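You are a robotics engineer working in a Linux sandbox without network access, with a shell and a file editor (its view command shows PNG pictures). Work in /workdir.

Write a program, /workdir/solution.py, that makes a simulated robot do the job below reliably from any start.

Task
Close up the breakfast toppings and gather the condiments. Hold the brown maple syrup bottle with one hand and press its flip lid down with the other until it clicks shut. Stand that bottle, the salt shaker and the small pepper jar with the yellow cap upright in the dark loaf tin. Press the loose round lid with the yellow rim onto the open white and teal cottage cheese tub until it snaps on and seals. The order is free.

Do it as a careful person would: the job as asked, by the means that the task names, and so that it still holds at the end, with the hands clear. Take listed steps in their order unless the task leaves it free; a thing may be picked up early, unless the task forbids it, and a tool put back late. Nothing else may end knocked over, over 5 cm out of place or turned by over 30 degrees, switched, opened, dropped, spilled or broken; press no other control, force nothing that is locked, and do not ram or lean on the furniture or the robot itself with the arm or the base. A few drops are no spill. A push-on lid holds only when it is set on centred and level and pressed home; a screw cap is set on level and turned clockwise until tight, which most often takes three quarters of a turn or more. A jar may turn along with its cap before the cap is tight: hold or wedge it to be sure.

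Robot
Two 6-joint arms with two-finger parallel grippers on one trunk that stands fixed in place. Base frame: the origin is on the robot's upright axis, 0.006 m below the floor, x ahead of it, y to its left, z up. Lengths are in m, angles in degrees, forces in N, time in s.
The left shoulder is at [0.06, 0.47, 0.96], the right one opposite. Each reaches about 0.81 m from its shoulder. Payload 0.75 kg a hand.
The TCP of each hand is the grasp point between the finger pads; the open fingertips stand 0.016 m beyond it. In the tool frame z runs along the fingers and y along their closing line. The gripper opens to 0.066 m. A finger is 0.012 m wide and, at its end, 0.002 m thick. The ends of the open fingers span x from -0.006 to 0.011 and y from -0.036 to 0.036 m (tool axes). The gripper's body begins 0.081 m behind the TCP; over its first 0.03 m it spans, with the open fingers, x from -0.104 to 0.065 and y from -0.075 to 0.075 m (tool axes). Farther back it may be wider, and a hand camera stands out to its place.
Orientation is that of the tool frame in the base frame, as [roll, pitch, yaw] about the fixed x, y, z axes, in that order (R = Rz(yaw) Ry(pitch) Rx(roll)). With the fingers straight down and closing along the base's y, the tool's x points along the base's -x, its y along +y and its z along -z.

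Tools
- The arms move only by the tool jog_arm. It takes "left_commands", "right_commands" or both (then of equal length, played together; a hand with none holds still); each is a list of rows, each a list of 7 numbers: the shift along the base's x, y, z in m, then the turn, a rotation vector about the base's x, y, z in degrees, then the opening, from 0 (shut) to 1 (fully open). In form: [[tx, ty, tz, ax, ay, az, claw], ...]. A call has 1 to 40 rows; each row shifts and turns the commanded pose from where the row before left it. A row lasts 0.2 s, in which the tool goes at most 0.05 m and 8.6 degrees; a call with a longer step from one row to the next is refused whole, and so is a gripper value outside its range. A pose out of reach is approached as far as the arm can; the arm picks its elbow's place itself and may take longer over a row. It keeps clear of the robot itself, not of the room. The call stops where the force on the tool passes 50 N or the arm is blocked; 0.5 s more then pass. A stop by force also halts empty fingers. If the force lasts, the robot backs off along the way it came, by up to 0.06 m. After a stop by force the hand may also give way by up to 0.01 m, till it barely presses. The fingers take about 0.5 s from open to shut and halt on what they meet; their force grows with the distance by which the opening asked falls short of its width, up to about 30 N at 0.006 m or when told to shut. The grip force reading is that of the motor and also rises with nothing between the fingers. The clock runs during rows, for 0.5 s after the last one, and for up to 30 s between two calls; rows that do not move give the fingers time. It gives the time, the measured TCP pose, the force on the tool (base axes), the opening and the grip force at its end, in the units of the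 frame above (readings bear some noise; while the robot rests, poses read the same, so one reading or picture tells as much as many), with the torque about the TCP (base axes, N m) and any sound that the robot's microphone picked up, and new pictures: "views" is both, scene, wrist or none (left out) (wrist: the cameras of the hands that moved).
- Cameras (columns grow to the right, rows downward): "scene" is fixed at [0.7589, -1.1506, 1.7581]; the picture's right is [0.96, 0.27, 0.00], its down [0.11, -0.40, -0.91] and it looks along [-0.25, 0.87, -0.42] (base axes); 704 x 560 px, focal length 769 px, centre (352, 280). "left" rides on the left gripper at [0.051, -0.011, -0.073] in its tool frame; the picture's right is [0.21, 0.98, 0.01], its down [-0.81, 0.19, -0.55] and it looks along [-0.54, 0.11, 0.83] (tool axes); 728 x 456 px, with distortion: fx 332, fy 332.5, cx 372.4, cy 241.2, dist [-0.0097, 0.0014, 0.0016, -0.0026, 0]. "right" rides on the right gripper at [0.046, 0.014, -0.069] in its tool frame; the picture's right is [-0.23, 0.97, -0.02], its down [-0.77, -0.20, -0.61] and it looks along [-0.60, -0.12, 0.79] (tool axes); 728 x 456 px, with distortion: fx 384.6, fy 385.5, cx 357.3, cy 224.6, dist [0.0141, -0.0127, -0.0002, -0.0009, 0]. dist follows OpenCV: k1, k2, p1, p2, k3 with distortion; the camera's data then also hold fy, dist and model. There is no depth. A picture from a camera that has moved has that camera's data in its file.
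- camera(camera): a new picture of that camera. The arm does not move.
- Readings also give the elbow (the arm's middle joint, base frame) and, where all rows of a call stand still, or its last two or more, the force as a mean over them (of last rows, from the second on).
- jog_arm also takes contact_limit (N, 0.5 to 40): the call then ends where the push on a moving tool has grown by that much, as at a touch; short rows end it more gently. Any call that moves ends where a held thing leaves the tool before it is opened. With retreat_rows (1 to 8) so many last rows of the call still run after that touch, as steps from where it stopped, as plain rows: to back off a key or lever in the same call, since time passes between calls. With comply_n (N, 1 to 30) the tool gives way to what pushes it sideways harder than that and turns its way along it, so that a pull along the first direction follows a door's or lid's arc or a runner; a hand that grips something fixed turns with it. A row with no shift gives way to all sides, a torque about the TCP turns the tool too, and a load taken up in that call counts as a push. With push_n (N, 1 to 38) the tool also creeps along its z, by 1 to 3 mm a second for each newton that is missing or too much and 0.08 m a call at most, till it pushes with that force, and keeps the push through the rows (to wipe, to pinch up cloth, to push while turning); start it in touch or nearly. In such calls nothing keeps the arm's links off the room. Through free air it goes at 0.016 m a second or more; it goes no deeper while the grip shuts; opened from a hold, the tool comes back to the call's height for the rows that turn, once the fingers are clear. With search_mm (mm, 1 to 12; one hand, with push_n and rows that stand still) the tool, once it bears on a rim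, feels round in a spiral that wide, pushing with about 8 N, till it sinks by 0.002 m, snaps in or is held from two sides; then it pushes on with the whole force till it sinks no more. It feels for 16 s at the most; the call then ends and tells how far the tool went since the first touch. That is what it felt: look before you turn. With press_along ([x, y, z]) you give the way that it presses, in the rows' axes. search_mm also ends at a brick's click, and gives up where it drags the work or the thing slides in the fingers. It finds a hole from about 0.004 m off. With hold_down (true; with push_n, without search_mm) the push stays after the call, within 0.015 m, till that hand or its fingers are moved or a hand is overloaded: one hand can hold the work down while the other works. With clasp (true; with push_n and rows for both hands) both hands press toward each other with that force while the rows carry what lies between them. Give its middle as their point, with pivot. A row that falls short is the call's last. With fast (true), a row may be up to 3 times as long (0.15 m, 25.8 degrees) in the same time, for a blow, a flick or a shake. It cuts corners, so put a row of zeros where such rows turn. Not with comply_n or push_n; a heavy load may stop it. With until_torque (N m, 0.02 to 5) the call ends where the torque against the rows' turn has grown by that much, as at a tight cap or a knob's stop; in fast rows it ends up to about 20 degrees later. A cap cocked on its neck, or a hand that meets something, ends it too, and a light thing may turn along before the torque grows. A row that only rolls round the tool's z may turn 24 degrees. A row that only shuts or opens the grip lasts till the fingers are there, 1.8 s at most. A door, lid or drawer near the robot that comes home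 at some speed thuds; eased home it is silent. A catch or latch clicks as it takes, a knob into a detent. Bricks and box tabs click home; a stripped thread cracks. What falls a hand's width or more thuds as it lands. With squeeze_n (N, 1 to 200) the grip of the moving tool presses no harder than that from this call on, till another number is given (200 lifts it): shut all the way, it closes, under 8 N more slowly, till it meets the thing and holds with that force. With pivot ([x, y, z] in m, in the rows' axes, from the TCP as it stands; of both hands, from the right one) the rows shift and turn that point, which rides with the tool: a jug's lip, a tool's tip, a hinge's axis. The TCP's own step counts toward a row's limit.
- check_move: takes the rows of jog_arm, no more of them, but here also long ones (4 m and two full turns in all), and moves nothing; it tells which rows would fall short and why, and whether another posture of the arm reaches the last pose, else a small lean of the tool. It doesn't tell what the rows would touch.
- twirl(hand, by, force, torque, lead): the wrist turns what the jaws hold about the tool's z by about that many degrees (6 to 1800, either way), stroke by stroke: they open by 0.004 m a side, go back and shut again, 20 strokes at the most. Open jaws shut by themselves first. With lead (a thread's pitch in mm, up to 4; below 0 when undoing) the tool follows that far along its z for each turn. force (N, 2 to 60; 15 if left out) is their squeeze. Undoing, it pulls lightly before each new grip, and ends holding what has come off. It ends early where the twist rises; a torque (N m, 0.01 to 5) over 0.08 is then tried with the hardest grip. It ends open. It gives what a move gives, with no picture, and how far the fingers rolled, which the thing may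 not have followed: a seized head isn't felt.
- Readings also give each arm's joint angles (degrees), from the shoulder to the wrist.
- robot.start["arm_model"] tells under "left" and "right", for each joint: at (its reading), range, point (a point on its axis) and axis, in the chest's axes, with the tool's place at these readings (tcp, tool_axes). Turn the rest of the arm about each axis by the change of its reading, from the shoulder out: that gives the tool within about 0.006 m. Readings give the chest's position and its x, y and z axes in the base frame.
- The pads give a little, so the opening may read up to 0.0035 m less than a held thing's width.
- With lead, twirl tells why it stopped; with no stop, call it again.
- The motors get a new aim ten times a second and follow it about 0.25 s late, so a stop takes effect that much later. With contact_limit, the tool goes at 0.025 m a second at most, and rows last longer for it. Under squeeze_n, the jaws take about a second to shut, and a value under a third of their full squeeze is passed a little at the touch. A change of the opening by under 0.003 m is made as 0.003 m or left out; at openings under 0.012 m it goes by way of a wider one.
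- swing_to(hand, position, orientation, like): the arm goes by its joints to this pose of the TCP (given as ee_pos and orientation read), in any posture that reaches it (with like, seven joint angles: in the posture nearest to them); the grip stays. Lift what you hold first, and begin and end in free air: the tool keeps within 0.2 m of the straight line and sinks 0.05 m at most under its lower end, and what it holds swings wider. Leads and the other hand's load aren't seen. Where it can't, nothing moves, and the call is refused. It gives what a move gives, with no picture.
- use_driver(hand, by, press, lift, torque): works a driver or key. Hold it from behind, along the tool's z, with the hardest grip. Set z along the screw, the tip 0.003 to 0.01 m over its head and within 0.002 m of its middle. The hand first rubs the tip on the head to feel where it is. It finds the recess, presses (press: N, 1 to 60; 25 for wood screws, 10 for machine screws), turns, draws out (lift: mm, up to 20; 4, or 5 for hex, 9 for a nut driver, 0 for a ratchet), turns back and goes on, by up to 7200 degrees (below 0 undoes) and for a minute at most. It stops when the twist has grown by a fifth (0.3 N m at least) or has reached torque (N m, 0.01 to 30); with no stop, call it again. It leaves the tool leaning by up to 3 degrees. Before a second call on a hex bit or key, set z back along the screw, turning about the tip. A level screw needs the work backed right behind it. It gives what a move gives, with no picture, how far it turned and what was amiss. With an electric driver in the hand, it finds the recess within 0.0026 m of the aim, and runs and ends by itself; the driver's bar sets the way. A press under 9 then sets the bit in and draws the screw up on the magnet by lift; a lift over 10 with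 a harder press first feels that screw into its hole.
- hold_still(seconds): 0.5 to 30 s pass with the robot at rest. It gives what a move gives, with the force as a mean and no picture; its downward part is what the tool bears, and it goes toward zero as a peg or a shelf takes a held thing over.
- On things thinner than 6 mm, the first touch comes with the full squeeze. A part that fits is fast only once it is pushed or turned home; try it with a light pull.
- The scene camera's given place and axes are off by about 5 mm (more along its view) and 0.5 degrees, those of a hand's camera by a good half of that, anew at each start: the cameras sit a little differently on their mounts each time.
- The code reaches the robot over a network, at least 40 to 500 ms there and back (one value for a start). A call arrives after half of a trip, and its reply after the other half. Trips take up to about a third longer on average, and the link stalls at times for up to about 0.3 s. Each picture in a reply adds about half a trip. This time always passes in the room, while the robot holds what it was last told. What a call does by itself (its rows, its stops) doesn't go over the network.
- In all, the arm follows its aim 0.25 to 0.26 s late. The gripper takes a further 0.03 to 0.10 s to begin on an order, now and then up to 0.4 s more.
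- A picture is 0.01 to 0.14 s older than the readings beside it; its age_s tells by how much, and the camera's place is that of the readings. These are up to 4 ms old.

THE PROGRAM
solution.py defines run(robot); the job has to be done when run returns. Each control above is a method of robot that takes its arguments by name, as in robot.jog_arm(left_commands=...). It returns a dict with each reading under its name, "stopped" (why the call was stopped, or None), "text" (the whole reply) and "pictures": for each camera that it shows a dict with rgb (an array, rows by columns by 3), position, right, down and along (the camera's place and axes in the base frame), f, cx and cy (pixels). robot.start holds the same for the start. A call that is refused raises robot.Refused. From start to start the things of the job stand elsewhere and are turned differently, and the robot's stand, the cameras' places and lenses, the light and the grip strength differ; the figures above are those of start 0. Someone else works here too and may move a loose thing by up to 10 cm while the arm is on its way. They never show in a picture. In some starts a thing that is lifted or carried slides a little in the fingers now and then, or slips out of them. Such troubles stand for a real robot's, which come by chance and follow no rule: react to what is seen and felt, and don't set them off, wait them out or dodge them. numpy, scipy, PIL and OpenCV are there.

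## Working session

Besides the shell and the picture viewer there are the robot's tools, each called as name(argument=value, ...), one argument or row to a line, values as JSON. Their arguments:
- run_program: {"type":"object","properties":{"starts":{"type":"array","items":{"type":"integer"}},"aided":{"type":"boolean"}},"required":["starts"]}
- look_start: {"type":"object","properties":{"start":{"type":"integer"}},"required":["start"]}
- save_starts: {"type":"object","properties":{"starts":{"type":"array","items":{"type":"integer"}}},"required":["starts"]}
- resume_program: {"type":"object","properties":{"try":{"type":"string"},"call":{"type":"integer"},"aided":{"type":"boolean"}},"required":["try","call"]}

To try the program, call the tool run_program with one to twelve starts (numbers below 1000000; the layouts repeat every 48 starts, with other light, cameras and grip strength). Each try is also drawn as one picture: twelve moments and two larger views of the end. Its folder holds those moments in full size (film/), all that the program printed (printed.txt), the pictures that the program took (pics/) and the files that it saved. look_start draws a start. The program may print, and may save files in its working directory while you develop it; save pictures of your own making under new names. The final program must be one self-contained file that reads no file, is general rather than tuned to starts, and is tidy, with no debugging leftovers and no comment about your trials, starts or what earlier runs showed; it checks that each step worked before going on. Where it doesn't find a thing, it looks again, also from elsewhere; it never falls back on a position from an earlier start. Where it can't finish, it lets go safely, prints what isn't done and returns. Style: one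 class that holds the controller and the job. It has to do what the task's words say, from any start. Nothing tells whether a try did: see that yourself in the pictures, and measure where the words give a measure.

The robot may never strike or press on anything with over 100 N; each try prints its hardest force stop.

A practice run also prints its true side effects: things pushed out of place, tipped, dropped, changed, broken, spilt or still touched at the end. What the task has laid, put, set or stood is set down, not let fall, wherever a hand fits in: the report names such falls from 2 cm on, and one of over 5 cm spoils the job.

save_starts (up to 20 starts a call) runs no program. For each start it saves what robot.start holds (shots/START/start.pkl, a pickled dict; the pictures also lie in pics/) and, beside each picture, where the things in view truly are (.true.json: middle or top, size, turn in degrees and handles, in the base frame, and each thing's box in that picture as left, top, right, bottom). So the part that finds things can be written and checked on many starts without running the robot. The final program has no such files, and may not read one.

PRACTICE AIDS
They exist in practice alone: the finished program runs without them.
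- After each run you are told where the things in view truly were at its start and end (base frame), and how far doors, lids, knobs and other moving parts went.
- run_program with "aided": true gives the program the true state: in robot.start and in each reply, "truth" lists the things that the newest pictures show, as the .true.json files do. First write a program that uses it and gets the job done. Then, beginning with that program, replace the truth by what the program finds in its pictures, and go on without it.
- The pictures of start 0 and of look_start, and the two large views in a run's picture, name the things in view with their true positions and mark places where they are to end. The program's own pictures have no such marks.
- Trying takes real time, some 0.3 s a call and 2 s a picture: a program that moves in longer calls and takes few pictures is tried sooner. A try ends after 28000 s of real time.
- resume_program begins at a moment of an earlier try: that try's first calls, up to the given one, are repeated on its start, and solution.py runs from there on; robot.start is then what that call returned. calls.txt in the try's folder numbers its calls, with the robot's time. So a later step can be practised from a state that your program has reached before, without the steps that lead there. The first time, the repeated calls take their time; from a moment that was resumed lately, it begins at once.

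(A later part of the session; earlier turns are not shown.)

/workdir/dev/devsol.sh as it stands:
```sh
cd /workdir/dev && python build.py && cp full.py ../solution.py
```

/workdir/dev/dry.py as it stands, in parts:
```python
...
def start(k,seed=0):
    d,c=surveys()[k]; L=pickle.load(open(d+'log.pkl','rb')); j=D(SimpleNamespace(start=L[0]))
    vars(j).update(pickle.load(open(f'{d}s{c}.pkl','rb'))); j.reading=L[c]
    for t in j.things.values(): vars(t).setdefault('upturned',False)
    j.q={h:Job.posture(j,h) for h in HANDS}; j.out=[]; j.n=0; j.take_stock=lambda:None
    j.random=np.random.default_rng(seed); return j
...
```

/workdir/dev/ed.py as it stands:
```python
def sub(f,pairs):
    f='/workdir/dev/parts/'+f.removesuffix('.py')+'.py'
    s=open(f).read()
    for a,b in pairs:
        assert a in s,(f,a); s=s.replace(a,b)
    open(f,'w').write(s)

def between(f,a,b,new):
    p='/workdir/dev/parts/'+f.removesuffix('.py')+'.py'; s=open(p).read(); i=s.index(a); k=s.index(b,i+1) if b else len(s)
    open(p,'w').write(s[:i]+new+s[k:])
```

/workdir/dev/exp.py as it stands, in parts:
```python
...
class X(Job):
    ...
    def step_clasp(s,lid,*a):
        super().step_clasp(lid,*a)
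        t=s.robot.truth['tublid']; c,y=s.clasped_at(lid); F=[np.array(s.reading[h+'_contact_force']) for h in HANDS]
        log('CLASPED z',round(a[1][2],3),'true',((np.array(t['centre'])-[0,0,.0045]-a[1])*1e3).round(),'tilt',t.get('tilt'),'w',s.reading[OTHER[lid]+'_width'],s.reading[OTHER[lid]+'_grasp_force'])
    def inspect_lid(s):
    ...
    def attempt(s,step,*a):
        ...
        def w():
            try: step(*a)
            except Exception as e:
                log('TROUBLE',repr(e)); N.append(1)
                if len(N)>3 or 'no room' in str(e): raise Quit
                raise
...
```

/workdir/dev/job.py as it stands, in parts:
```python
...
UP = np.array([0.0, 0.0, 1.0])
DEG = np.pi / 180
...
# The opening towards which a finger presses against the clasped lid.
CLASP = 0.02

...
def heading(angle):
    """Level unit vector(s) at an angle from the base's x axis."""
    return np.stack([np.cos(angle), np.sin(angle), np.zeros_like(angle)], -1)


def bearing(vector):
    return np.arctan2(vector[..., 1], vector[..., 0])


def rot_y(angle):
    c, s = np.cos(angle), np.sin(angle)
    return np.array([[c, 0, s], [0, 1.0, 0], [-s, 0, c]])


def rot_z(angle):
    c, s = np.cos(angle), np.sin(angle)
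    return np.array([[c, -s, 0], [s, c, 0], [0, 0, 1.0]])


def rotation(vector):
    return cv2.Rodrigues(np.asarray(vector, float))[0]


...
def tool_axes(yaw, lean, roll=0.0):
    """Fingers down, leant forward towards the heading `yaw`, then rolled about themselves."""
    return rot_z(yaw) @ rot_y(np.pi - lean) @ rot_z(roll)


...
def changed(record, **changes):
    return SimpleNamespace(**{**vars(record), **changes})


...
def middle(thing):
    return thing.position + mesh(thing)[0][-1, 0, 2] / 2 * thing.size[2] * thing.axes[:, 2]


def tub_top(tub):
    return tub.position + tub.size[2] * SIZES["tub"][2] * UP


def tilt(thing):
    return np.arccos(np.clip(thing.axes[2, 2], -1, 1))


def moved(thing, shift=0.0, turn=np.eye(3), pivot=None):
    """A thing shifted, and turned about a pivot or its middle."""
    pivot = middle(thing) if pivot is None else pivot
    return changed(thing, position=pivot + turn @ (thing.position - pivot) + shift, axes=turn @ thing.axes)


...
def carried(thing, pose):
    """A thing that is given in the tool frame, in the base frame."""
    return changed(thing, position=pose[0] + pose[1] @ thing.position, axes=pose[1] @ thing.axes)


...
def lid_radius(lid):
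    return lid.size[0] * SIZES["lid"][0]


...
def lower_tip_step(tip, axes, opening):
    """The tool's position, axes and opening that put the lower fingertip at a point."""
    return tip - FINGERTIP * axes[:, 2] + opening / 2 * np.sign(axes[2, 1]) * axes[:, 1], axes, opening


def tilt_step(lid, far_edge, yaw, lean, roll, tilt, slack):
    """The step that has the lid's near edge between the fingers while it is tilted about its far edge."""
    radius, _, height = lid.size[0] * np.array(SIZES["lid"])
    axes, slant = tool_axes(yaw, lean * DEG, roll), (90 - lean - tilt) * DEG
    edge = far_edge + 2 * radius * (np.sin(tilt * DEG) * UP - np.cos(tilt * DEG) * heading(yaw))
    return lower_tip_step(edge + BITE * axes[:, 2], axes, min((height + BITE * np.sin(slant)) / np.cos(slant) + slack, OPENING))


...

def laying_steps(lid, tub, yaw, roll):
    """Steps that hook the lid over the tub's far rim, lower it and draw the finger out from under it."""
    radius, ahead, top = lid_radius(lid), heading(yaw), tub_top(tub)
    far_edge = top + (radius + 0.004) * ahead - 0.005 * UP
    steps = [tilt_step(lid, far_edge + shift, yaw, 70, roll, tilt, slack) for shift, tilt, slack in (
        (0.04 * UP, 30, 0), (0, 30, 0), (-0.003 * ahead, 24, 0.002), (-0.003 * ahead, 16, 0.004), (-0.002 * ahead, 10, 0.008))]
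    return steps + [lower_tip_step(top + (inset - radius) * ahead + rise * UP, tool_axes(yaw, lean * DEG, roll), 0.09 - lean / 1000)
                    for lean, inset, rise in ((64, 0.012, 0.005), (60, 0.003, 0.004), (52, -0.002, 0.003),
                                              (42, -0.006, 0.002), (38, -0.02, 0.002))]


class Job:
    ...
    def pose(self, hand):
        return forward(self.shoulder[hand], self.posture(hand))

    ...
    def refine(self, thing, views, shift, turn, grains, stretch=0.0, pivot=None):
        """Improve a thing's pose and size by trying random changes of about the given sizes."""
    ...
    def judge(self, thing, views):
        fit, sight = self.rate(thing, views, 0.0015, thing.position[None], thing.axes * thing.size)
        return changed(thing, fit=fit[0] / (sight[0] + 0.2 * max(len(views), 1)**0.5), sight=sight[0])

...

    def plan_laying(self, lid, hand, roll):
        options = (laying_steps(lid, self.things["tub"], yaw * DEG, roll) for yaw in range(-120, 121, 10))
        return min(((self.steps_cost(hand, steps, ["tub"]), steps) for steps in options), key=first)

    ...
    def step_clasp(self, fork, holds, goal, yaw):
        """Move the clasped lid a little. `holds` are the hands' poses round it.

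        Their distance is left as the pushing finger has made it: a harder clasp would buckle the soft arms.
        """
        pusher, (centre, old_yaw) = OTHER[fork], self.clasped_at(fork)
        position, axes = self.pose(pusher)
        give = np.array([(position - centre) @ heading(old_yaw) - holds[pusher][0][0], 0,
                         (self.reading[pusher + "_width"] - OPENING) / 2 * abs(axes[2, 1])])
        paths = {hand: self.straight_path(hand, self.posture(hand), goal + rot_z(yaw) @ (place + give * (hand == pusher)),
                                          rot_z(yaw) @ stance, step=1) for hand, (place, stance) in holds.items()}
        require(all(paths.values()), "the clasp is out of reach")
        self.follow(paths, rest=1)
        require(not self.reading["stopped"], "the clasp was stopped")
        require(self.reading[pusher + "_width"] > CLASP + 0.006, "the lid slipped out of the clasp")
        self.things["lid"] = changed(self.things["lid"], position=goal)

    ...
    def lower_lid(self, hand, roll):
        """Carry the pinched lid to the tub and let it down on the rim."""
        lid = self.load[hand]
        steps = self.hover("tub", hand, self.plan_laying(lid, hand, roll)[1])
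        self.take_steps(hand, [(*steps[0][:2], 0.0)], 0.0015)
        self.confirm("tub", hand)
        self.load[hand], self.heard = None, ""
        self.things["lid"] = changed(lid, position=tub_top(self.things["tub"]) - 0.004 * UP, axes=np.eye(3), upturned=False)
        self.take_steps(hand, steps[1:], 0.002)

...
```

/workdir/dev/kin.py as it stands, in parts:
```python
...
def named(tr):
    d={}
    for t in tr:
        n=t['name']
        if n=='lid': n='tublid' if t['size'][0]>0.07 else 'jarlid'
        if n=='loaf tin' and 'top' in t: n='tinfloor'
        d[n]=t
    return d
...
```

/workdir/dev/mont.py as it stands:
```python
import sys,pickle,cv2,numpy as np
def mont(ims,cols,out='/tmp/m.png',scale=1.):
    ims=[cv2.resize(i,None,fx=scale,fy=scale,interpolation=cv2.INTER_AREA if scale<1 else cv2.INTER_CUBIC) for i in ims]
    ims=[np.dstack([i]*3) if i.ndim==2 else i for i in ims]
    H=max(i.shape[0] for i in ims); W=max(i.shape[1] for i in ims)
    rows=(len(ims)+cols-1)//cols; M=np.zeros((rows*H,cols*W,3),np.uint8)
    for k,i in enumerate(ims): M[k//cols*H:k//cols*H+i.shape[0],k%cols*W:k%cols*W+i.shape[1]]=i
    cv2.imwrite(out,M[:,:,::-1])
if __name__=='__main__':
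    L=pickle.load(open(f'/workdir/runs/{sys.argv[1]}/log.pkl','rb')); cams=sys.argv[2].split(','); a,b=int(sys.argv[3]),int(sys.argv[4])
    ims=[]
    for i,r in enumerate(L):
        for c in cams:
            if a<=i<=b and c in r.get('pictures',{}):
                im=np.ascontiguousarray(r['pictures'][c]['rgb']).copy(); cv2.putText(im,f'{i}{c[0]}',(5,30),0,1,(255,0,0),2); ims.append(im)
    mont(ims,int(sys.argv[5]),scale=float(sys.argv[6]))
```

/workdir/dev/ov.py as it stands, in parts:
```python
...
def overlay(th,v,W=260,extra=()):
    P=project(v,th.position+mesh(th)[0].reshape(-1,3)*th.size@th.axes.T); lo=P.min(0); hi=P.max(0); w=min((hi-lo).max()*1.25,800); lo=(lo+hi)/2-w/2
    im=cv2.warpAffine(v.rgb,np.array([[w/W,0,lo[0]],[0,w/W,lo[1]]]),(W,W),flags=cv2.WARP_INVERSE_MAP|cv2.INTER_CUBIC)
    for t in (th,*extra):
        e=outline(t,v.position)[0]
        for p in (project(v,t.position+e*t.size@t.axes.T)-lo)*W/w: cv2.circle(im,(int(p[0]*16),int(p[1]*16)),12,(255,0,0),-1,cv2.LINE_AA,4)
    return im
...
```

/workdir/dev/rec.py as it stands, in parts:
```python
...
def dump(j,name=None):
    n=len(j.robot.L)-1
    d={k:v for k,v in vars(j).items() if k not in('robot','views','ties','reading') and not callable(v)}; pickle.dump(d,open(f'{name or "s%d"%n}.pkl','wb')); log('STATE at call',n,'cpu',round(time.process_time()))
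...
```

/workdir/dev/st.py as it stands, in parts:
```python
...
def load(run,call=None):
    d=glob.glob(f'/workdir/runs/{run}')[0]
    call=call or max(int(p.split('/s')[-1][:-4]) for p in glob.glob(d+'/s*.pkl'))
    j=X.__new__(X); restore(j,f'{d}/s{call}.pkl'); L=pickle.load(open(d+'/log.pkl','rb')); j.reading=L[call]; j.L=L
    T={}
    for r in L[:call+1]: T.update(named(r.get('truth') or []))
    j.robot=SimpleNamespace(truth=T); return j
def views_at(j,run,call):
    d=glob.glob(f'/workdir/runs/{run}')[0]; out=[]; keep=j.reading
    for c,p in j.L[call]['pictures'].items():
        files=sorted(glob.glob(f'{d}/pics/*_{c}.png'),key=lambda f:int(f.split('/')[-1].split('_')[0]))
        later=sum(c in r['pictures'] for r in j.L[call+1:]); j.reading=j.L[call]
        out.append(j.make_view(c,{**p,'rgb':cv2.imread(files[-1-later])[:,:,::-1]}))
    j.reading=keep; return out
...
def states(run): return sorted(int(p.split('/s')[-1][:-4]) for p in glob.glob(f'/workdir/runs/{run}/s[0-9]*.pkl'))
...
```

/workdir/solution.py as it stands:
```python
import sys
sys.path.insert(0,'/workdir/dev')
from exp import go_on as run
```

```bash
cd /workdir/dev && n=$(grep -n "lower_lid" ../runs/064_start1009/dev.txt | head -1 | cut -d: -f1); sed -n "$((n-26)),${n}p" ../runs/064_start1009/dev.txt | cut -c1-200; cat > /tmp/t3.py <<'E'
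import sys; sys.path.insert(0,'/workdir/dev')
from st import *
for p in sorted(glob.glob('/workdir/runs/06[0-9]*/dev.txt')):
    t=open(p).read(); run=p.split('/')[-2]
    for m in re.finditer(r'#(\d+) \S+ lower_lid/hover/go[^\n]*\n(?:[^\n]*\n){0,5}?\s+#(\d+) \S+ confirm',t):
        c=int(m.group(2))
        try:
            j=load(run,max(s for s in states(run) if s<c))
        except Exception as e: continue
        L=j.L; out=[]
        c0=int(re.findall(r'#(\d+) \S+ \S*pinch_lid/set_fingers',t[:m.start()])[-1])
        for k in (c0,c):
            j.reading=L[k]; h=min(HANDS,key=lambda h:L[k][h+'_width']); T=named(L[k].get('truth') or [])
            if 'tublid' not in T: out.append('-'); continue
            pos,ax=j.pose(h); out.append(f"{((np.array(T['tublid']['centre'])-pos)@ax*1e3).round()} tilt {T['tublid'].get('tilt')} w {L[k][h+'_width']}")
        print(run,h[0],*out,sep=' | ')
E
export OMP_NUM_THREADS=1 OPENBLAS_NUM_THREADS=1; python /tmp/t3.py
```

```text
LOCATED lid [ 0.2854 -0.2688  0.8885] yaw0 tilt0.0 fit0.82/0.82 s3.0 shift [-1.7 -0.   0. ]
STATE at call 150 cpu 89
STEP lay_lid []
PINCHPLAN 0.2 right [ 0.2854 -0.2688  0.8885] [ -1.  45. -90.]
  #151 397.8 pinch_lid/hover/go r24 [0.2021, -0.2729, 0.9421] F[-0.6, 1.3, 8.0] w0.0661 0.1  
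  #152 398.6 confirm/confirm/take_pictures r1 [0.2021, -0.2729, 0.9417] F[-1.8, 0.1, 7.7] w0.0661 0.0  
CONFIRM lid [ 0.2866 -0.2687  0.8885] yaw0 tilt0.0 fit0.82/0.82 s3.0 shift [1.2 0.1 0. ]
  #153 400.8 pinch_lid/take_steps/line r6 [0.2249, -0.2756, 0.92] F[-2.1, 2.3, 6.7] w0.0441 0.1  
  #154 402.0 take_steps/line/settle r3 [0.226, -0.2754, 0.9203] F[0.3, 5.3, 5.2] w0.0441 0.0  
  #155 403.3 take_steps/line/settle r3 [0.2262, -0.2749, 0.9208] F[2.2, 1.2, 0.8] w0.0441 0.0  
  #156 405.1 pinch_lid/take_steps/line r6 [0.2475, -0.2748, 0.9013] F[-1.0, -0.5, 6.7] w0.0441 0.1  
  #157 406.0 pinch_lid/take_steps/line r1 [0.2472, -0.2754, 0.8971] F[-0.7, 2.4, 7.5] w0.0299 0.0  
      TRUE tublid [0.288, -0.267, 0.894] by [5. 0. 0.] tilt 0 yaw -94.0 
  #158 407.6 pinch_lid/take_steps/line r2 [0.2466, -0.2736, 0.9116] F[0.8, -1.7, 2.2] w0.0212 0.2 stopped in row 2 (right hand): the held thing left the tool; the commanded pose is now the measured on
      TRUE tublid [0.292, -0.266, 0.9] by [4. 1. 6.] tilt 7 yaw -96.0 
  #159 409.4 pinch_lid/take_steps/line r2 [0.2481, -0.2742, 0.9253] F[1.6, -2.0, 1.2] w0.0174 0.1 stopped in row 2 (right hand): the held thing left the tool; the commanded pose is now the measured on
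      TRUE tublid [0.296, -0.266, 0.907] by [4. 0. 7.] tilt 16 yaw -95.0 
  #160 411.3 pinch_lid/take_steps/line r2 [0.2527, -0.2747, 0.9378] F[1.1, -2.7, 1.5] w0.0128 3.5 stopped in row 2 (right hand): the held thing left the tool; the commanded pose is now the measured on
      TRUE tublid [0.3, -0.267, 0.914] by [ 4. -1.  7.] tilt 24 yaw -96.0 
  #161 413.1 pinch_lid/take_steps/line r3 [0.2626, -0.2735, 0.9534] F[-0.6, 0.1, -8.3] w0.0104 6.9  
      TRUE tublid [0.307, -0.266, 0.922] by [7. 1. 8.] tilt 35 yaw -95.0 
  #162 413.9 pinch_lid/take_steps/line r1 [0.2669, -0.2748, 0.9583] F[-0.5, 0.8, -9.6] w0.0096 10.5  
      TRUE tublid [0.31, -0.267, 0.925] by [ 3. -1.  3.] tilt 39 yaw -95.0 
  #163 415.4 lay_lid/pinch_lid/set_fingers r3 [0.2679, -0.2745, 0.9594] F[0.5, 0.3, -7.0] w0.009 32.4  
  #164 416.6 pinch_lid/rise/line r3 [0.268, -0.2732, 0.9855] F[2.9, 1.2, -8.8] w0.0087 33.0  
      TRUE tublid [0.308, -0.267, 0.949] by [-2.  0. 24.] tilt 45 yaw -95.0 
  #165 421.2 lower_lid/hover/go r19 [0.4585, -0.2044, 1.0785] F[-9.4, -11.7, -2.2] w0.0087 33.3  
060_start10 | r | [-4.  3. 45.] tilt 48 w 0.0067 | [-4.  8. 44.] tilt 30 w 0.0058
060_start15 | r | [ 0. -3. 42.] tilt 45 w 0.0086 | [ 3. -0. 42.] tilt 21 w 0.0083
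060_start16 | r | [ 0.  0. 40.] tilt 47 w 0.0056 | [ 2.  6. 40.] tilt 29 w 0.0048
060_start17 | r | [ 1.  1. 48.] tilt 47 w 0.007 | [-0.  7. 46.] tilt 30 w 0.0059
060_start5 | r | [ 1.  4. 39.] tilt 48 w 0.0057 | [ 2.  9. 35.] tilt 29 w 0.004
060_start6 | r | [-4.  3. 45.] tilt 47 w 0.007 | [-2.  7. 43.] tilt 29 w 0.0059
061_start17 | r | [ 1. -0. 49.] tilt 45 w 0.0076 | [-0.  4. 49.] tilt 25 w 0.0068
061_start18 | r | [ 1. -4. 49.] tilt 46 w 0.0068 | [-1. 10. 47.] tilt 35 w 0.0056
061_start19 | r | [ 0.  0. 43.] tilt 46 w 0.0064 | [-0.  7. 41.] tilt 28 w 0.0052
061_start21 | r | [ 0.  3. 50.] tilt 51 w 0.0066 | [-0.  8. 49.] tilt 32 w 0.0059
061_start23 | r | [ 3.  3. 40.] tilt 46 w 0.006 | [ 5.  6. 40.] tilt 29 w 0.0049
061_start39 | l | [ 1. -2. 45.] tilt 46 w 0.007 | [ 3. -8. 44.] tilt 31 w 0.0058
061_start8 | r | [-1. -2. 46.] tilt 44 w 0.0085 | [-3.  8. 47.] tilt 32 w 0.0061
062_start20 | r | [-1.  1. 43.] tilt 45 w 0.0068 | [ 1.  8. 40.] tilt 33 w 0.0056
062_start21 | r | [-0. -2. 53.] tilt 46 w 0.0078 | [-1.  9. 52.] tilt 33 w 0.007
062_start25 | r | [-2. -1. 46.] tilt 46 w 0.0065 | [-5.  5. 44.] tilt 30 w 0.0054
062_start28 | r | [ 0.  1. 49.] tilt 45 w 0.0078 | [ 2.  8. 48.] tilt 29 w 0.0069
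062_start29 | r | [ 1. -0. 51.] tilt 44 w 0.0081 | [-1.  1. 50.] tilt 22 w 0.0078
062_start30 | r | [-2. -5. 42.] tilt 46 w 0.0073 | [ 1. -9. 40.] tilt 29 w 0.0063
062_start31 | r | [ 3.  4. 43.] tilt 47 w 0.0061 | [ 3.  9. 41.] tilt 33 w 0.005
062_start33 | r | [ 31. 758. 287.] tilt 44 w 0.0 | [-351.  829.  236.] tilt 33 w 0.0
062_start34 | r | [-2.  3. 48.] tilt 45 w 0.0081 | [-1.  8. 45.] tilt 30 w 0.007
062_start35 | r | [ 3.  2. 40.] tilt 44 w 0.0064 | [ 6.  5. 37.] tilt 31 w 0.0048
062_start36 | l | [  205. -1242.   234.] tilt 44 w 0.0 | [  -36. -1297.   146.] tilt 33 w 0.0
062_start38 | r | [ 1.  4. 39.] tilt 50 w 0.005 | [ 1.  6. 39.] tilt 30 w 0.0046
063_start1000 | l | [  46. -590.  401.] tilt 46 w 0.0 | [-250. -799.  318.] tilt 28 w 0.0
063_start1001 | r | [ 0.  1. 45.] tilt 45 w 0.0076 | [ 4.  9. 42.] tilt 32 w 0.0057
063_start1002 | r | [ 0.  1. 45.] tilt 45 w 0.0069 | [ 0.  6. 44.] tilt 27 w 0.006
063_start1003 | r | [-2. -3. 37.] tilt 45 w 0.006 | [-5. -6. 38.] tilt 29 w 0.005
063_start1004 | r | [-0.  1. 38.] tilt 52 w 0.0042 | [ 0.  3. 41.] tilt 28 w 0.004
063_start1005 | r | [ 1.  0. 41.] tilt 44 w 0.0066 | [ 1.  9. 38.] tilt 32 w 0.005
063_start1007 | r | [ 2. -1. 46.] tilt 43 w 0.0086 | [ 3.  9. 46.] tilt 33 w 0.0062
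063_start1020 | r | [ 3.  1. 45.] tilt 44 w 0.007 | [-4. 10. 42.] tilt 34 w 0.0059
064_start1006 | r | [-3. -4. 37.] tilt 45 w 0.0071 | [-9.  5. 52.] tilt 22 w 0.0069
064_start1009 | r | [-3. -2. 55.] tilt 40 w 0.009 | [-2.  1. 52.] tilt 21 w 0.0087
064_start1010 | r | [ 15. 679. 293.] tilt 43 w 0.0 | [-305.  825.  208.] tilt 22 w 0.0
064_start1015 | r | [ 2.  2. 47.] tilt 45 w 0.0076 | [ 3.  8. 47.] tilt 29 w 0.0065
064_start1026 | r | [ 1.  4. 41.] tilt 46 w 0.0068 | [-3.  5. 48.] tilt 31 w 0.0058
064_start1031 | r | [-1.  0. 42.] tilt 45 w 0.0061 | [ 3.  7. 39.] tilt 30 w 0.0049
064_start1032 | r | [-24. 712. 305.] tilt 46 w 0.0 | [-322.  791.  234.] tilt 31 w 0.0
064_start1033 | r | [ 0.  0. 45.] tilt 43 w 0.0075 | [-5.  8. 46.] tilt 35 w 0.0062
064_start1040 | r | [-1. -4. 38.] tilt 45 w 0.0061 | [-6. -7. 41.] tilt 30 w 0.0049
064_start1045 | r | [ 0. -3. 45.] tilt 45 w 0.0062 | [ 4.  8. 38.] tilt 32 w 0.0051
```

```bash
cd /workdir/dev && cat parts/20_calib.py | sed -n 1,200p | grep -n "def \|free" ; sed -n '/def free_range/,/^$/p;/def take_pictures/,/^$/p;/def make_view/,/^$/p' job.py; cat ov.py mont.py
```

```text
5:    def counter(self):
8:    def joint_errors(self, hand, q, errors=None):
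16:    def true_shoulder(hand, errors):
20:    def camera_pose(self, view, errors):
33:    def make_view(self, camera, picture):
44:        view.free = self.free_range(view)
47:    def free_range(self, view):
51:        free = np.full(len(sights), 9, np.float32)
58:                    free[behind & (free > distance)] = distance
59:        return cv2.morphologyEx(free.reshape(rows.shape), cv2.MORPH_OPEN, np.ones((5, 5)))
61:    def find_speckles(self, view):
81:    def tie(self, view, earlier, slack):
104:    def calibrate(self, tolerances=(2, 1, 1)):
134:    def camera_slopes(self, view):
145:    def calibrate_anew(self):
153:            view.free = self.free_range(view)
155:    def take_pictures(self, hands, scene=False):
159:    def survey(self, aside):
174:    def raise_hands(self):
    def make_view(self, camera, picture):
        axes = np.array([picture["right"], picture["down"], picture["along"]]).T
        view = SimpleNamespace(
            camera=camera, rgb=np.ascontiguousarray(picture["rgb"], np.uint8),
            told=(np.array(picture["position"], float), Rotation.from_matrix(axes).as_matrix()),
            lens=np.array([[picture["f"], 0, picture["cx"] - 0.5],
                           [0, picture.get("fy", picture["f"]), picture["cy"] - 0.5], [0, 0, 1]]),
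            distortion=np.array(picture.get("dist", np.zeros(5)), float),
            joints={hand: self.joints(hand) for hand in HANDS},
            widths={hand: self.reading[hand + "_width"] for hand in HANDS})
        view.position, view.axes = self.camera_pose(view, self.errors)
        view.free = self.free_range(view)
        return view

    def free_range(self, view):
        """How far a picture sees before an arm is in the way, for every fourth row and column."""
        rows, columns = np.mgrid[0:view.rgb.shape[0]:4, 0:view.rgb.shape[1]:4]
        sights = rays(view, np.stack([columns, rows], -1)).astype(np.float32)
        free = np.full(len(sights), 9, np.float32)
        for hand, q in view.joints.items():
            for ball in self.arm_balls(hand, q + self.joint_errors(hand, q), view.widths[hand]):
                distance = np.linalg.norm(ball[:3] - view.position)
                if distance > 1.2 * ball[3]:
                    width = np.arcsin(1.15 * ball[3] / distance) + 1.2 * DEG
                    behind = sights @ (ball[:3] - view.position) > distance * np.cos(width)
                    free[behind & (free > distance)] = distance
        return cv2.morphologyEx(free.reshape(rows.shape), cv2.MORPH_OPEN, np.ones((5, 5)))

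    def take_pictures(self, hands, scene=False):
        self.follow({hand: [] for hand in hands}, views="both" if scene else "wrist")
        return [self.make_view(*item) for item in self.reading["pictures"].items()]

from off import *
K={'tub':'dairy tub','lid':'tublid','bottle':'maple flavor bottle','jar':'spice jar','salt':'salt shaker','tin':'loaf tin'}
def true_thing(j,T,n):
    t=T[K[n]]; return SimpleNamespace(name=n,position=np.r_[t['centre'][:2],j.counter],axes=rot_z(t['yaw']*DEG),size=np.full(3,j.counter/.928))
def overlay(th,v,W=260,extra=()):
    P=project(v,th.position+mesh(th)[0].reshape(-1,3)*th.size@th.axes.T); lo=P.min(0); hi=P.max(0); w=min((hi-lo).max()*1.25,800); lo=(lo+hi)/2-w/2
    im=cv2.warpAffine(v.rgb,np.array([[w/W,0,lo[0]],[0,w/W,lo[1]]]),(W,W),flags=cv2.WARP_INVERSE_MAP|cv2.INTER_CUBIC)
    for t in (th,*extra):
        e=outline(t,v.position)[0]
        for p in (project(v,t.position+e*t.size@t.axes.T)-lo)*W/w: cv2.circle(im,(int(p[0]*16),int(p[1]*16)),12,(255,0,0),-1,cv2.LINE_AA,4)
    return im
def seen(th,v):
    return (sample(v.free,project(v,th.position+mesh(th)[0]*th.size@th.axes.T)/4)>8).mean()
if __name__=='__main__':
  ims=[]
  J=[rebuild(s) for s in (3,13,37)]
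  for n in K:
    for j,T in J:
        t0=time.time(); t=true_thing(j,T,n); th=j.refine(t,j.views,(.004,.004,0),(0,0,.05*(n in('tin','bottle'))),(.02,.02),[.003]*3+[.0015]*3+[.001]*4)
        print(n,((th.position-t.position)*1e3).round(1),round(bearing(th.axes[:,0]@t.axes)/DEG,1),th.size/t.size,np.array(T[K[n]]['size'])/t.size,round(th.fit,2),round(th.sight,1),round(time.time()-t0,1))
        V=sorted([v for v in j.views if seen(th,v)>.85 and v.camera!='scene'],key=lambda v:-np.hypot(*unit(th.position-v.position)[:2])/np.linalg.norm(th.position-v.position))
        ims+=[overlay(th,v,300) for v in V[:1]]
  mont(ims,6)
import sys,pickle,cv2,numpy as np
def mont(ims,cols,out='/tmp/m.png',scale=1.):
    ims=[cv2.resize(i,None,fx=scale,fy=scale,interpolation=cv2.INTER_AREA if scale<1 else cv2.INTER_CUBIC) for i in ims]
    ims=[np.dstack([i]*3) if i.ndim==2 else i for i in ims]
    H=max(i.shape[0] for i in ims); W=max(i.shape[1] for i in ims)
    rows=(len(ims)+cols-1)//cols; M=np.zeros((rows*H,cols*W,3),np.uint8)
    for k,i in enumerate(ims): M[k//cols*H:k//cols*H+i.shape[0],k%cols*W:k%cols*W+i.shape[1]]=i
    cv2.imwrite(out,M[:,:,::-1])
if __name__=='__main__':
    L=pickle.load(open(f'/workdir/runs/{sys.argv[1]}/log.pkl','rb')); cams=sys.argv[2].split(','); a,b=int(sys.argv[3]),int(sys.argv[4])
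    ims=[]
    for i,r in enumerate(L):
        for c in cams:
            if a<=i<=b and c in r.get('pictures',{}):
                im=np.ascontiguousarray(r['pictures'][c]['rgb']).copy(); cv2.putText(im,f'{i}{c[0]}',(5,30),0,1,(255,0,0),2); ims.append(im)
    mont(ims,int(sys.argv[5]),scale=float(sys.argv[6]))
```

```bash
cd /workdir/dev && cat > lidload.py <<'E'
from st import *
def cases():
    c='/tmp/lidcases.pkl'
    if os.path.exists(c): return pickle.load(open(c,'rb'))
    out=[]
    for p in sorted(glob.glob('/workdir/runs/06[0-9]*/dev.txt')):
        t=open(p).read(); run=p.split('/')[-2]
        for m in re.finditer(r'#(\d+) \S+ lower_lid/hover/go (.)[^\n]*\n(?:[^\n]*\n){0,5}?\s+#(\d+) \S+ confirm',t):
            k=int(m.group(3)); h='left' if m.group(2)=='l' else 'right'
            j=load(run,max(s for s in states(run) if s<k)); L=j.L
            try: V=views_at(j,run,k)
            except Exception as e: print(run,e); continue
            j.reading=L[k]; T=named(L[k]['truth']); j.L=None; j.robot=None
            out.append((run,h,j,V,T))
    pickle.dump(out,open(c,'wb')); return out
def nominal(j,h):
    lid=j.things['lid']; upper=np.sign(j.pose(h)[1][2,1])
    return changed(lid, axes=rotation([-upper * 80 * DEG, 0, 0]), position=np.array([0, -0.012 * upper, lid_radius(lid) - 0.006]))
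def fit(j,h,V,turns=(0,0)):
    ld=nominal(j,h); position,axes=j.pose(h); pads=np.array([0,0,PAD])
    views=[changed(v,position=(v.position-position)@axes,axes=axes.T@v.axes) for v in V]
    return max((j.refine(moved(ld,0,rot_y(t),pads),views,(.004,.002,.005),(.1,.03,.03),np.geomspace(.003,.0006,14),pivot=pads) for t in turns),key=fit_of),j.judge(ld,views)
if __name__=='__main__':
    ims=[]; E=[]
    for run,h,j,V,T in cases():
        f,n=fit(j,h,V); t=T['tublid']; P=j.pose(h); R=rot_z(-bearing(P[1][:,2]))
        off=np.r_[(j.things['tub'].position-T['dairy tub']['centre'])[:2],0] if 'dairy tub' in T else 0
        e=[np.r_[R@(middle(carried(x,P))-t['centre']-off)*1e3,tilt(carried(x,P))/DEG-t['tilt']] for x in (n,f)]; E.append(e)
        print(run,e[0].round(),e[1].round(),'fit %.2f %.2f sight %.1f'%(n.fit,f.fit,f.sight))
        if run[-4:] in('1009','1006','1026','1015'): ims+=[overlay(carried(f,P),v,330) for v in V]
    print(np.mean(E,0).round(1),np.std(E,0).round(1)); mont(ims,4)
E
export OMP_NUM_THREADS=1 OPENBLAS_NUM_THREADS=1; python lidload.py
```

```text
060_start10 [-2.  0. -1.  0.] [ 3.  3. -1. -3.] fit 0.28 0.43 sight 0.4
060_start15 [-10.   1.  -9.  10.] [-9.  8. -2. -1.] fit 0.20 0.35 sight 1.0
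060_start16 [-2.  1. -3.  1.] [-2.  0. -2.  0.] fit 0.43 0.54 sight 1.0
060_start17 [-1.  0. -1.  1.] [-0.  0. -2. -1.] fit 0.59 0.65 sight 1.1
060_start5 [ 6.  1. -2.  2.] [-3.  4.  1.  0.] fit 0.40 0.52 sight 0.8
060_start6 [-1.  1. -2.  2.] [ 0.  4. -1. -3.] fit 0.39 0.51 sight 0.4
061_start17 [-5.  0. -3.  6.] [ 0.  0. -2.  0.] fit 0.24 0.60 sight 1.1
061_start18 [-1.  0.  3. -5.] [ 6.  5. -4.  1.] fit 0.27 0.45 sight 0.4
061_start19 [-0.  1. -1.  2.] [-2.  2. -1.  0.] fit 0.53 0.62 sight 1.0
061_start21 [ 0.  1.  1. -2.] [-1.  1. -2. -0.] fit 0.52 0.73 sight 1.1
061_start23 [-2.  3. -2.  1.] [-3.  2. -1.  1.] fit 0.47 0.53 sight 0.5
061_start39 [ 3. -2. -1.  0.] [ 3. -3. -1. -4.] fit 0.60 0.67 sight 1.3
061_start8 [-1.  2.  0. -2.] [-2. -2. -3.  0.] fit 0.42 0.67 sight 0.9
062_start20 [-3. -0. -1. -3.] [ 0.  4. -5.  1.] fit 0.52 0.67 sight 1.2
062_start21 [-2.  0.  2. -2.] [-1.  1. -2. -0.] fit 0.49 0.71 sight 1.1
062_start25 [-2.  0. -2.  0.] [-1.  0. -2.  0.] fit 0.65 0.66 sight 1.2
062_start28 [-6.  1.  1.  2.] [ 2.  3.  1. -3.] fit 0.28 0.46 sight 0.4
062_start29 [-8.  1. -5.  9.] [-2.  6.  1. -4.] fit 0.02 0.42 sight 0.5
062_start30 [-1. -1. -2.  2.] [ 6.  1.  1. -4.] fit 0.56 0.59 sight 1.5
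062_start31 [-1.  1.  1. -3.] [ 0. -1. -2. -1.] fit 0.48 0.68 sight 1.2
062_start33 [-1. -2.  3. -2.] [-1. -2. -1.  1.] fit 0.29 0.55 sight 0.9
062_start34 [-3. -2. -0.  1.] [-1.  0. -2.  0.] fit 0.48 0.58 sight 0.8
062_start35 [-2.  2. -4. -1.] [ 3.  1. -8.  1.] fit 0.52 0.57 sight 1.0
062_start36 [-1.  0.  4. -3.] [-2. -2. -1.  0.] fit 0.12 0.45 sight 0.9
062_start38 [ 2.  0. -3.  1.] [-1. -0. -1. -1.] fit 0.58 0.70 sight 1.1
063_start1000 [-3.  1. -4.  2.] [-2.  6. -2.  1.] fit 0.19 0.58 sight 0.7
063_start1001 [-0.  3. -0. -1.] [ 1. -2. -0. -3.] fit 0.48 0.69 sight 1.3
063_start1002 [-0.  2. -2.  3.] [-2.  0. -1.  1.] fit 0.41 0.59 sight 0.9
063_start1003 [ 2.  3. -4.  2.] [ 6. -1.  0. -3.] fit 0.43 0.64 sight 1.4
063_start1004 [ 1. -1. -6.  2.] [-1.  3. -3.  1.] fit 0.47 0.69 sight 1.0
063_start1005 [ 1. -2. -1. -2.] [-2. -3. -2. -0.] fit 0.40 0.52 sight 0.8
063_start1007 [-1.  0.  1. -3.] [ 0.  0. -2.  0.] fit 0.36 0.59 sight 0.4
063_start1020 [-1. -2.  2. -3.] [ 2. -1. -3.  1.] fit 0.24 0.55 sight 0.6
064_start1006 [-8.  1. -9.  8.] [-9. -4. -2. -1.] fit 0.28 0.62 sight 1.4
064_start1009 [-14.   0.  -4.  10.] [ -9.  16.   9. -11.] fit 0.00 0.39 sight 0.6
064_start1010 [-6.  0. -5.  9.] [ 1. -1.  1. -3.] fit 0.07 0.42 sight 0.7
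064_start1015 [-2.  2. -0.  1.] [11.  1. -2. -3.] fit 0.38 0.48 sight 0.3
064_start1026 [-3. -1. -1.  0.] [ 0.  0. -2.  0.] fit 0.51 0.59 sight 1.1
064_start1031 [-1. -1. -2.  1.] [ 8. -1. -5.  1.] fit 0.53 0.55 sight 0.4
064_start1032 [ 1. -2.  0. -0.] [-0. -1. -2.  0.] fit 0.38 0.55 sight 0.8
064_start1033 [-3. -2.  2. -4.] [-1. -0. -3. -0.] fit 0.29 0.71 sight 1.2
064_start1040 [-1.  1. -1.  1.] [ 2.  1. -0. -1.] fit 0.54 0.62 sight 1.5
064_start1045 [-3. -0. -2. -0.] [-1.  0. -2. -0.] fit 0.68 0.74 sight 1.4
[[-1.9  0.3 -1.5  1. ]
 [-0.   1.2 -1.4 -0.9]] [[3.3 1.3 2.8 3.6]
 [3.9 3.4 2.3 2.2]]
```

View /tmp/m.png

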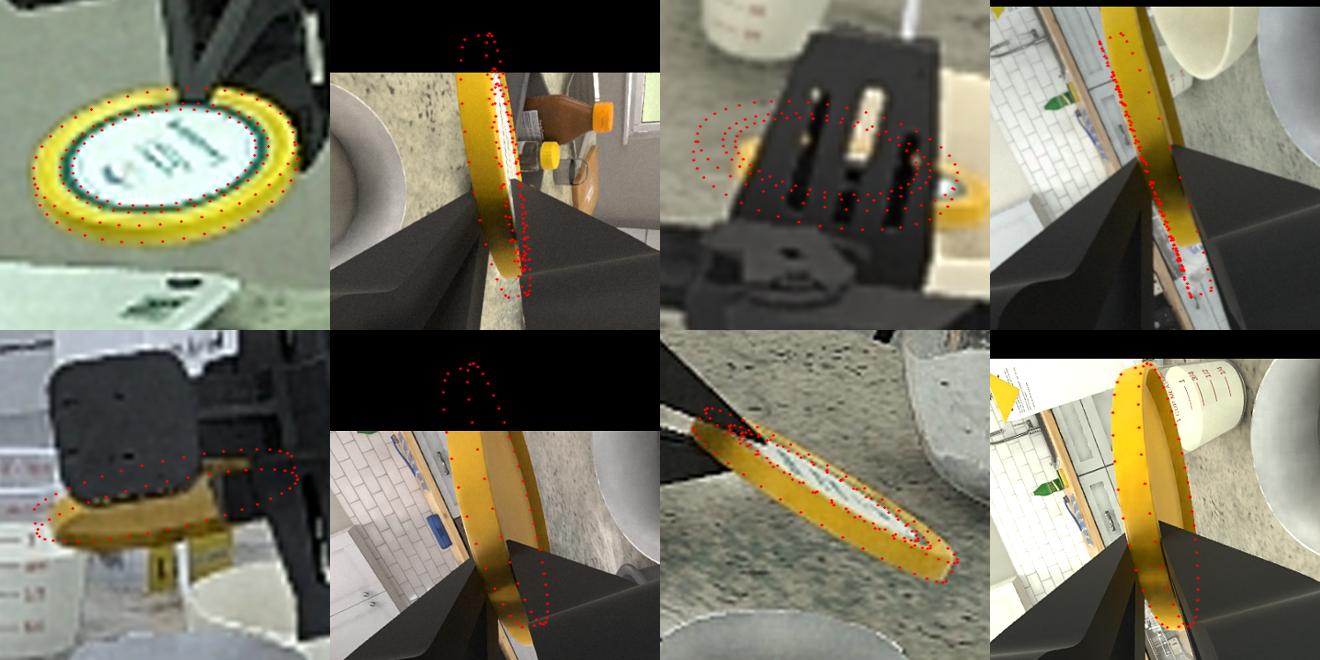

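```bash
cd /workdir/dev && cat > /tmp/t4.py <<'E'
import sys; sys.path.insert(0,'/workdir/dev')
from lidload import *
def model(lid,upper,droop,out=0):
    "droop: angle of the lid below the fingers' line"
    axes=rotation([-upper*(90-droop)*DEG,0,0]); reach=lid_radius(lid)-0.005+0.0008*max(8-droop,0)+out
    centre=np.array([0,-upper*(reach-0.004)*np.tan(droop*DEG),reach])
    return changed(lid,axes=axes,position=centre-0.004*axes[:,2])
E=[]
for run,h,j,V,T in cases():
    P=j.pose(h); t=T['tublid']; R=rot_z(-bearing(P[1][:,2])); upper=np.sign(P[1][2,1]); lid=j.things['lid']
    off=np.r_[(j.things['tub'].position-T['dairy tub']['centre'])[:2],0] if 'dairy tub' in T else 0
    hv=[v for v in V if v.camera==h]
    sc=[(max(j.judge(moved(carried(model(lid,upper,d),P),y*P[1][:,1]),hv).fit for y in (-.002,-.001,0,.001,.002)),d) for d in range(-2,19,2)]
    f,d=max(sc)
    e=[np.r_[R@(middle(carried(x,P))-t['centre']-off)*1e3,tilt(carried(x,P))/DEG-t['tilt']] for x in (nominal(j,h),model(lid,upper,d))]; E.append(e)
    print(run,e[0].round(),e[1].round(),d,'%.2f'%f,'w %.2f'%((j.reading[h+'_width'])/lid.size[2]/.0103),'%.1f'%((j.reading[h+'_width']-lid.size[2]*.0103)*1e3),j.reading[h+'_grasp_force'])
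print(np.mean(E,0).round(1),np.std(E,0).round(1))
E
export OMP_NUM_THREADS=1 OPENBLAS_NUM_THREADS=1; python /tmp/t4.py
```

```text
060_start10 [-2.  0. -1.  0.] [ 1.  0.  2. -4.] 6 0.47 w 0.61 -3.7 33.4
060_start15 [-10.   1.  -9.  10.] [-5.  1. -6.  4.] 4 0.44 w 0.85 -1.5 26.8
060_start16 [-2.  1. -3.  1.] [-1.  1. -1.  1.] 10 0.51 w 0.59 -3.3 32.9
060_start17 [-1.  0. -1.  1.] [-0.  0.  1. -1.] 8 0.54 w 0.59 -4.1 26.8
060_start5 [ 6.  1. -2.  2.] [11.  1.  1. -4.] 4 0.51 w 0.43 -5.3 28.0
060_start6 [-1.  1. -2.  2.] [ 4.  1.  1. -4.] 4 0.56 w 0.59 -4.1 26.4
061_start17 [-5.  0. -3.  6.] [ 4.  0.  2. -4.] 0 0.51 w 0.69 -3.1 27.1
061_start18 [-1.  0.  3. -5.] [-1.  0.  2. -1.] 14 0.48 w 0.62 -3.5 32.9
061_start19 [-0.  1. -1.  2.] [ 1.  1.  1. -0.] 8 0.49 w 0.56 -4.0 32.7
061_start21 [ 0.  1.  1. -2.] [ 1.  1.  3. -4.] 8 0.53 w 0.58 -4.2 33.3
061_start23 [-2.  3. -2.  1.] [-1.  3. -1.  1.] 10 0.57 w 0.57 -3.7 33.0
061_start39 [ 3. -2. -1.  0.] [ 6. -2.  1. -4.] 6 0.53 w 0.58 -4.2 28.9
061_start8 [-1.  2.  0. -2.] [-1.  2. -1.  0.] 12 0.49 w 0.60 -4.0 30.0
062_start20 [-3. -0. -1. -3.] [-3. -0. -1. -1.] 12 0.48 w 0.62 -3.4 23.8
062_start21 [-2.  0.  2. -2.] [-2.  0.  1. -0.] 12 0.46 w 0.69 -3.2 33.0
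062_start25 [-2.  0. -2.  0.] [-1.  0. -1.  0.] 10 0.61 w 0.59 -3.8 24.4
062_start28 [-6.  1.  1.  2.] [-0.  1.  4. -4.] 4 0.54 w 0.72 -2.7 33.4
062_start29 [-8.  1. -5.  9.] [ 4.  2.  1. -3.] -2 0.39 w 0.79 -2.1 27.7
062_start30 [-1. -1. -2.  2.] [ 4. -1.  2. -4.] 4 0.49 w 0.65 -3.4 32.1
062_start31 [-1.  1.  1. -3.] [-1.  1.  1. -1.] 12 0.53 w 0.55 -4.1 26.9
062_start33 [-1. -2.  3. -2.] [-1. -2.  2. -0.] 12 0.62 w 0.66 -3.4 33.3
062_start34 [-3. -2. -0.  1.] [-2. -2.  2. -1.] 8 0.52 w 0.69 -3.1 28.4
062_start35 [-2.  2. -4. -1.] [-1.  2. -4.  1.] 12 0.49 w 0.54 -4.0 32.7
062_start36 [-1.  0.  4. -3.] [-1.  0.  1.  1.] 14 0.37 w 0.74 -2.6 9.5
062_start38 [ 2.  0. -3.  1.] [ 2.  0. -2.  1.] 10 0.58 w 0.51 -4.4 33.0
063_start1000 [-3.  1. -4.  2.] [-1.  1. -1. -0.] 8 0.50 w 0.56 -3.9 33.0
063_start1001 [-0.  3. -0. -1.] [ 1.  3.  2. -3.] 8 0.54 w 0.61 -3.7 22.5
063_start1002 [-0.  2. -2.  3.] [ 1.  2. -0.  1.] 8 0.47 w 0.61 -3.8 32.2
063_start1003 [ 2.  3. -4.  2.] [ 5.  3. -1. -2.] 6 0.47 w 0.56 -3.9 26.6
063_start1004 [ 1. -1. -6.  2.] [ 3. -1. -3.  0.] 8 0.56 w 0.44 -5.2 32.9
063_start1005 [ 1. -2. -1. -2.] [ 2. -2.  2. -4.] 8 0.57 w 0.58 -3.6 28.7
063_start1007 [-1.  0.  1. -3.] [-1.  0.  0. -1.] 12 0.69 w 0.63 -3.7 28.2
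063_start1020 [-1. -2.  2. -3.] [-2. -2.  0.  1.] 14 0.47 w 0.66 -3.0 29.2
064_start1006 [-8.  1. -9.  8.] [-1.  1. -4.  0.] 2 0.48 w 0.80 -1.7 28.4
064_start1009 [-14.   0.  -4.  10.] [-5.  0.  1. -0.] 0 0.37 w 0.90 -0.9 32.9
064_start1010 [-6.  0. -5.  9.] [ 5.  0.  1. -3.] -2 0.45 w 0.80 -2.0 33.1
064_start1015 [-2.  2. -0.  1.] [ 3.  2.  3. -5.] 4 0.53 w 0.64 -3.6 33.3
064_start1026 [-3. -1. -1.  0.] [-2. -1.  1.  0.] 10 0.49 w 0.64 -3.3 33.0
064_start1031 [-1. -1. -2.  1.] [ 0. -1. -1.  1.] 10 0.63 w 0.57 -3.8 33.5
064_start1032 [ 1. -2.  0. -0.] [ 1. -2. -1.  2.] 12 0.55 w 0.60 -4.0 23.4
064_start1033 [-3. -2.  2. -4.] [-3. -2.  0.  0.] 14 0.51 w 0.66 -3.2 24.2
064_start1040 [-1.  1. -1.  1.] [-0.  1. -0.  3.] 12 0.53 w 0.56 -3.8 31.5
064_start1045 [-3. -0. -2. -0.] [-2. -0. -0. -0.] 10 0.62 w 0.59 -3.5 26.9
[[-1.9  0.3 -1.5  1. ]
 [ 0.5  0.3  0.2 -1. ]] [[3.3 1.3 2.8 3.6]
 [3.  1.3 1.9 2.1]]
```

```bash
cd /workdir/dev && cat > /tmp/e.py <<'E'
from ed import *
between('80_lid','def laying_steps(','#BODY','''def laying_steps(lid, tub, yaw, roll, width):
    """Steps that hook the lid over the tub's far rim, lower it and draw the finger out from under it.

    A great `width` of the fingers tells that they hold its thick rim alone, so it stands out farther and flatter.
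    """
    radius, ahead, top = lid_radius(lid), heading(yaw), tub_top(tub)
    shallow = np.clip((width / lid.size[2] - 0.0069) / 0.0015, 0, 1.2)
    far_edge = top + (radius + 0.004 - 0.007 * shallow) * ahead + (0.002 * shallow - 0.005) * UP
    steps = [tilt_step(lid, far_edge + shift, yaw, min(70, 100 - tilt - 9 * shallow), roll, tilt, slack)
             for shift, tilt, slack in ((0.04 * UP, 30, 0), (0, 30, 0), (-0.003 * ahead, 24, 0.002),
                                        (-0.003 * ahead, 16, 0.004), (-0.002 * ahead, 10, 0.008))]
    for lean, inset, rise in ((64, 0.012, 0.005), (60, 0.003, 0.004), (52, -0.002, 0.003), (42, -0.006, 0.002),
                              (38, -0.02, 0.002)):
        tip = top + (inset - radius) * ahead + rise * UP
        steps.append(lower_tip_step(tip, tool_axes(yaw, lean * DEG, roll), 0.09 - lean / 1000))
    return steps

''')
sub('80_lid',[
('''    def plan_laying(self, lid, hand, roll):
        options = (laying_steps(lid, self.things["tub"], yaw * DEG, roll) for''','''    def plan_laying(self, lid, hand, roll, width=0.0):
        options = (laying_steps(lid, self.things["tub"], yaw * DEG, roll, width) for'''),
('self.plan_laying(lid, hand, roll)[1])','self.plan_laying(lid, hand, roll, self.reading[hand + "_width"])[1])'),
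('CLASP = 0.02','CLASP = 0.016'),
('> CLASP + 0.006','> CLASP + 0.003'),
])
t=open('exp.py').read(); t=t.replace("len(N)>3","len(N)>9"); open('exp.py','w').write(t)
E
PYTHONPATH=. python /tmp/e.py && sh devsol.sh; for r in 060_start15 061_start8 063_start1007 064_start1006 062_start29 064_start1010; do grep -h "pinch_lid/set_fingers\|pinch_lid/rise\|lower_lid/hover/go" ../runs/$r/dev.txt | awk '{printf "%s %s | ", $(NF-1), $NF} END {print ""}'; done; echo /workdir/runs/064_start1009/s150.pkl > resume.txt
```

```text
w0.0086 27.0 | w0.0083 26.8 | 
w0.0085 3.7 | w0.0061 29.9 | w0.0061 30.1 | 
w0.0086 3.5 | w0.0062 27.8 | w0.0062 27.7 | 
w0.0071 27.6 | w0.0071 28.5 | w0.0069 27.9 | 
w0.0081 28.3 | w0.0081 27.7 | w0.0081 28.4 | 
w0.0084 32.6 | w0.0078 32.5 | w0.0078 32.9 | 
```

resume_program(
  try="064_start1009",
  call=150,
  aided=true,
)

```text
start 1009: the program ran to its end; ended at 652 s after 112 calls; force stops 0; side effects: none; picture: runs/065_start1009/film.png
truly, at the start (base frame, m): maple flavor bottle middle [0.359, 0.012, 0.975], turned -98.0 degrees; maple flavor bottle flip lid middle [0.395, 0.007, 1.073], turned to 137.3 degrees (shut 0.0, open 150.0); spice jar middle [0.48, 0.266, 0.94], turned -63.0 degrees; salt shaker middle [0.287, -0.074, 0.937], turned 20.0 degrees; dairy tub middle [0.484, -0.208, 0.945], turned -16.0 degrees; rolling pin middle [0.37, 0.603, 0.918], turned -58.0 degrees; lid middle [0.48, 0.266, 0.986], turned -63.0 degrees; lid middle [0.35, -0.267, 0.894], turned -95.0 degrees
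truly, at the end (base frame, m): maple flavor bottle middle [0.489, 0.062, 0.979], turned -101.0 degrees; maple flavor bottle flip lid middle [0.489, 0.062, 1.069], turned to -0.0 degrees (shut 0.0, open 150.0); loaf tin top [0.543, 0.039, 0.893], turned 158.0 degrees; spice jar middle [0.542, 0.041, 0.945], turned -146.0 degrees; salt shaker middle [0.606, 0.015, 0.941], turned 17.0 degrees; dairy tub middle [0.482, -0.217, 0.945], turned -17.0 degrees; flour ramekin middle [0.411, -0.506, 0.913], turned -67.0 degrees; rolling pin middle [0.37, 0.603, 0.918], turned -58.0 degrees; lid middle [0.482, -0.217, 1.001], turned 3.0 degrees
truly, parts that move: maple flavor bottle flip lid turns from 0 (shut) to 150 (open) degrees: 137.3 at the start, -0 to 137.4 on the way, -0 at the end; island middle drawer slides from 0 (shut) to 413 (open) mm: 0 at the start, 0 to 0 on the way, 0 at the end; island left drawer slides from 0 (shut) to 413 (open) mm: 0 at the start, 0 to 0 on the way, 0 at the end; island right drawer slides from 0 (shut) to 413 (open) mm: 0 at the start, 0 to 0 on the way, 0 at the end
Trouble: the fingers missed the lid
All done.
```

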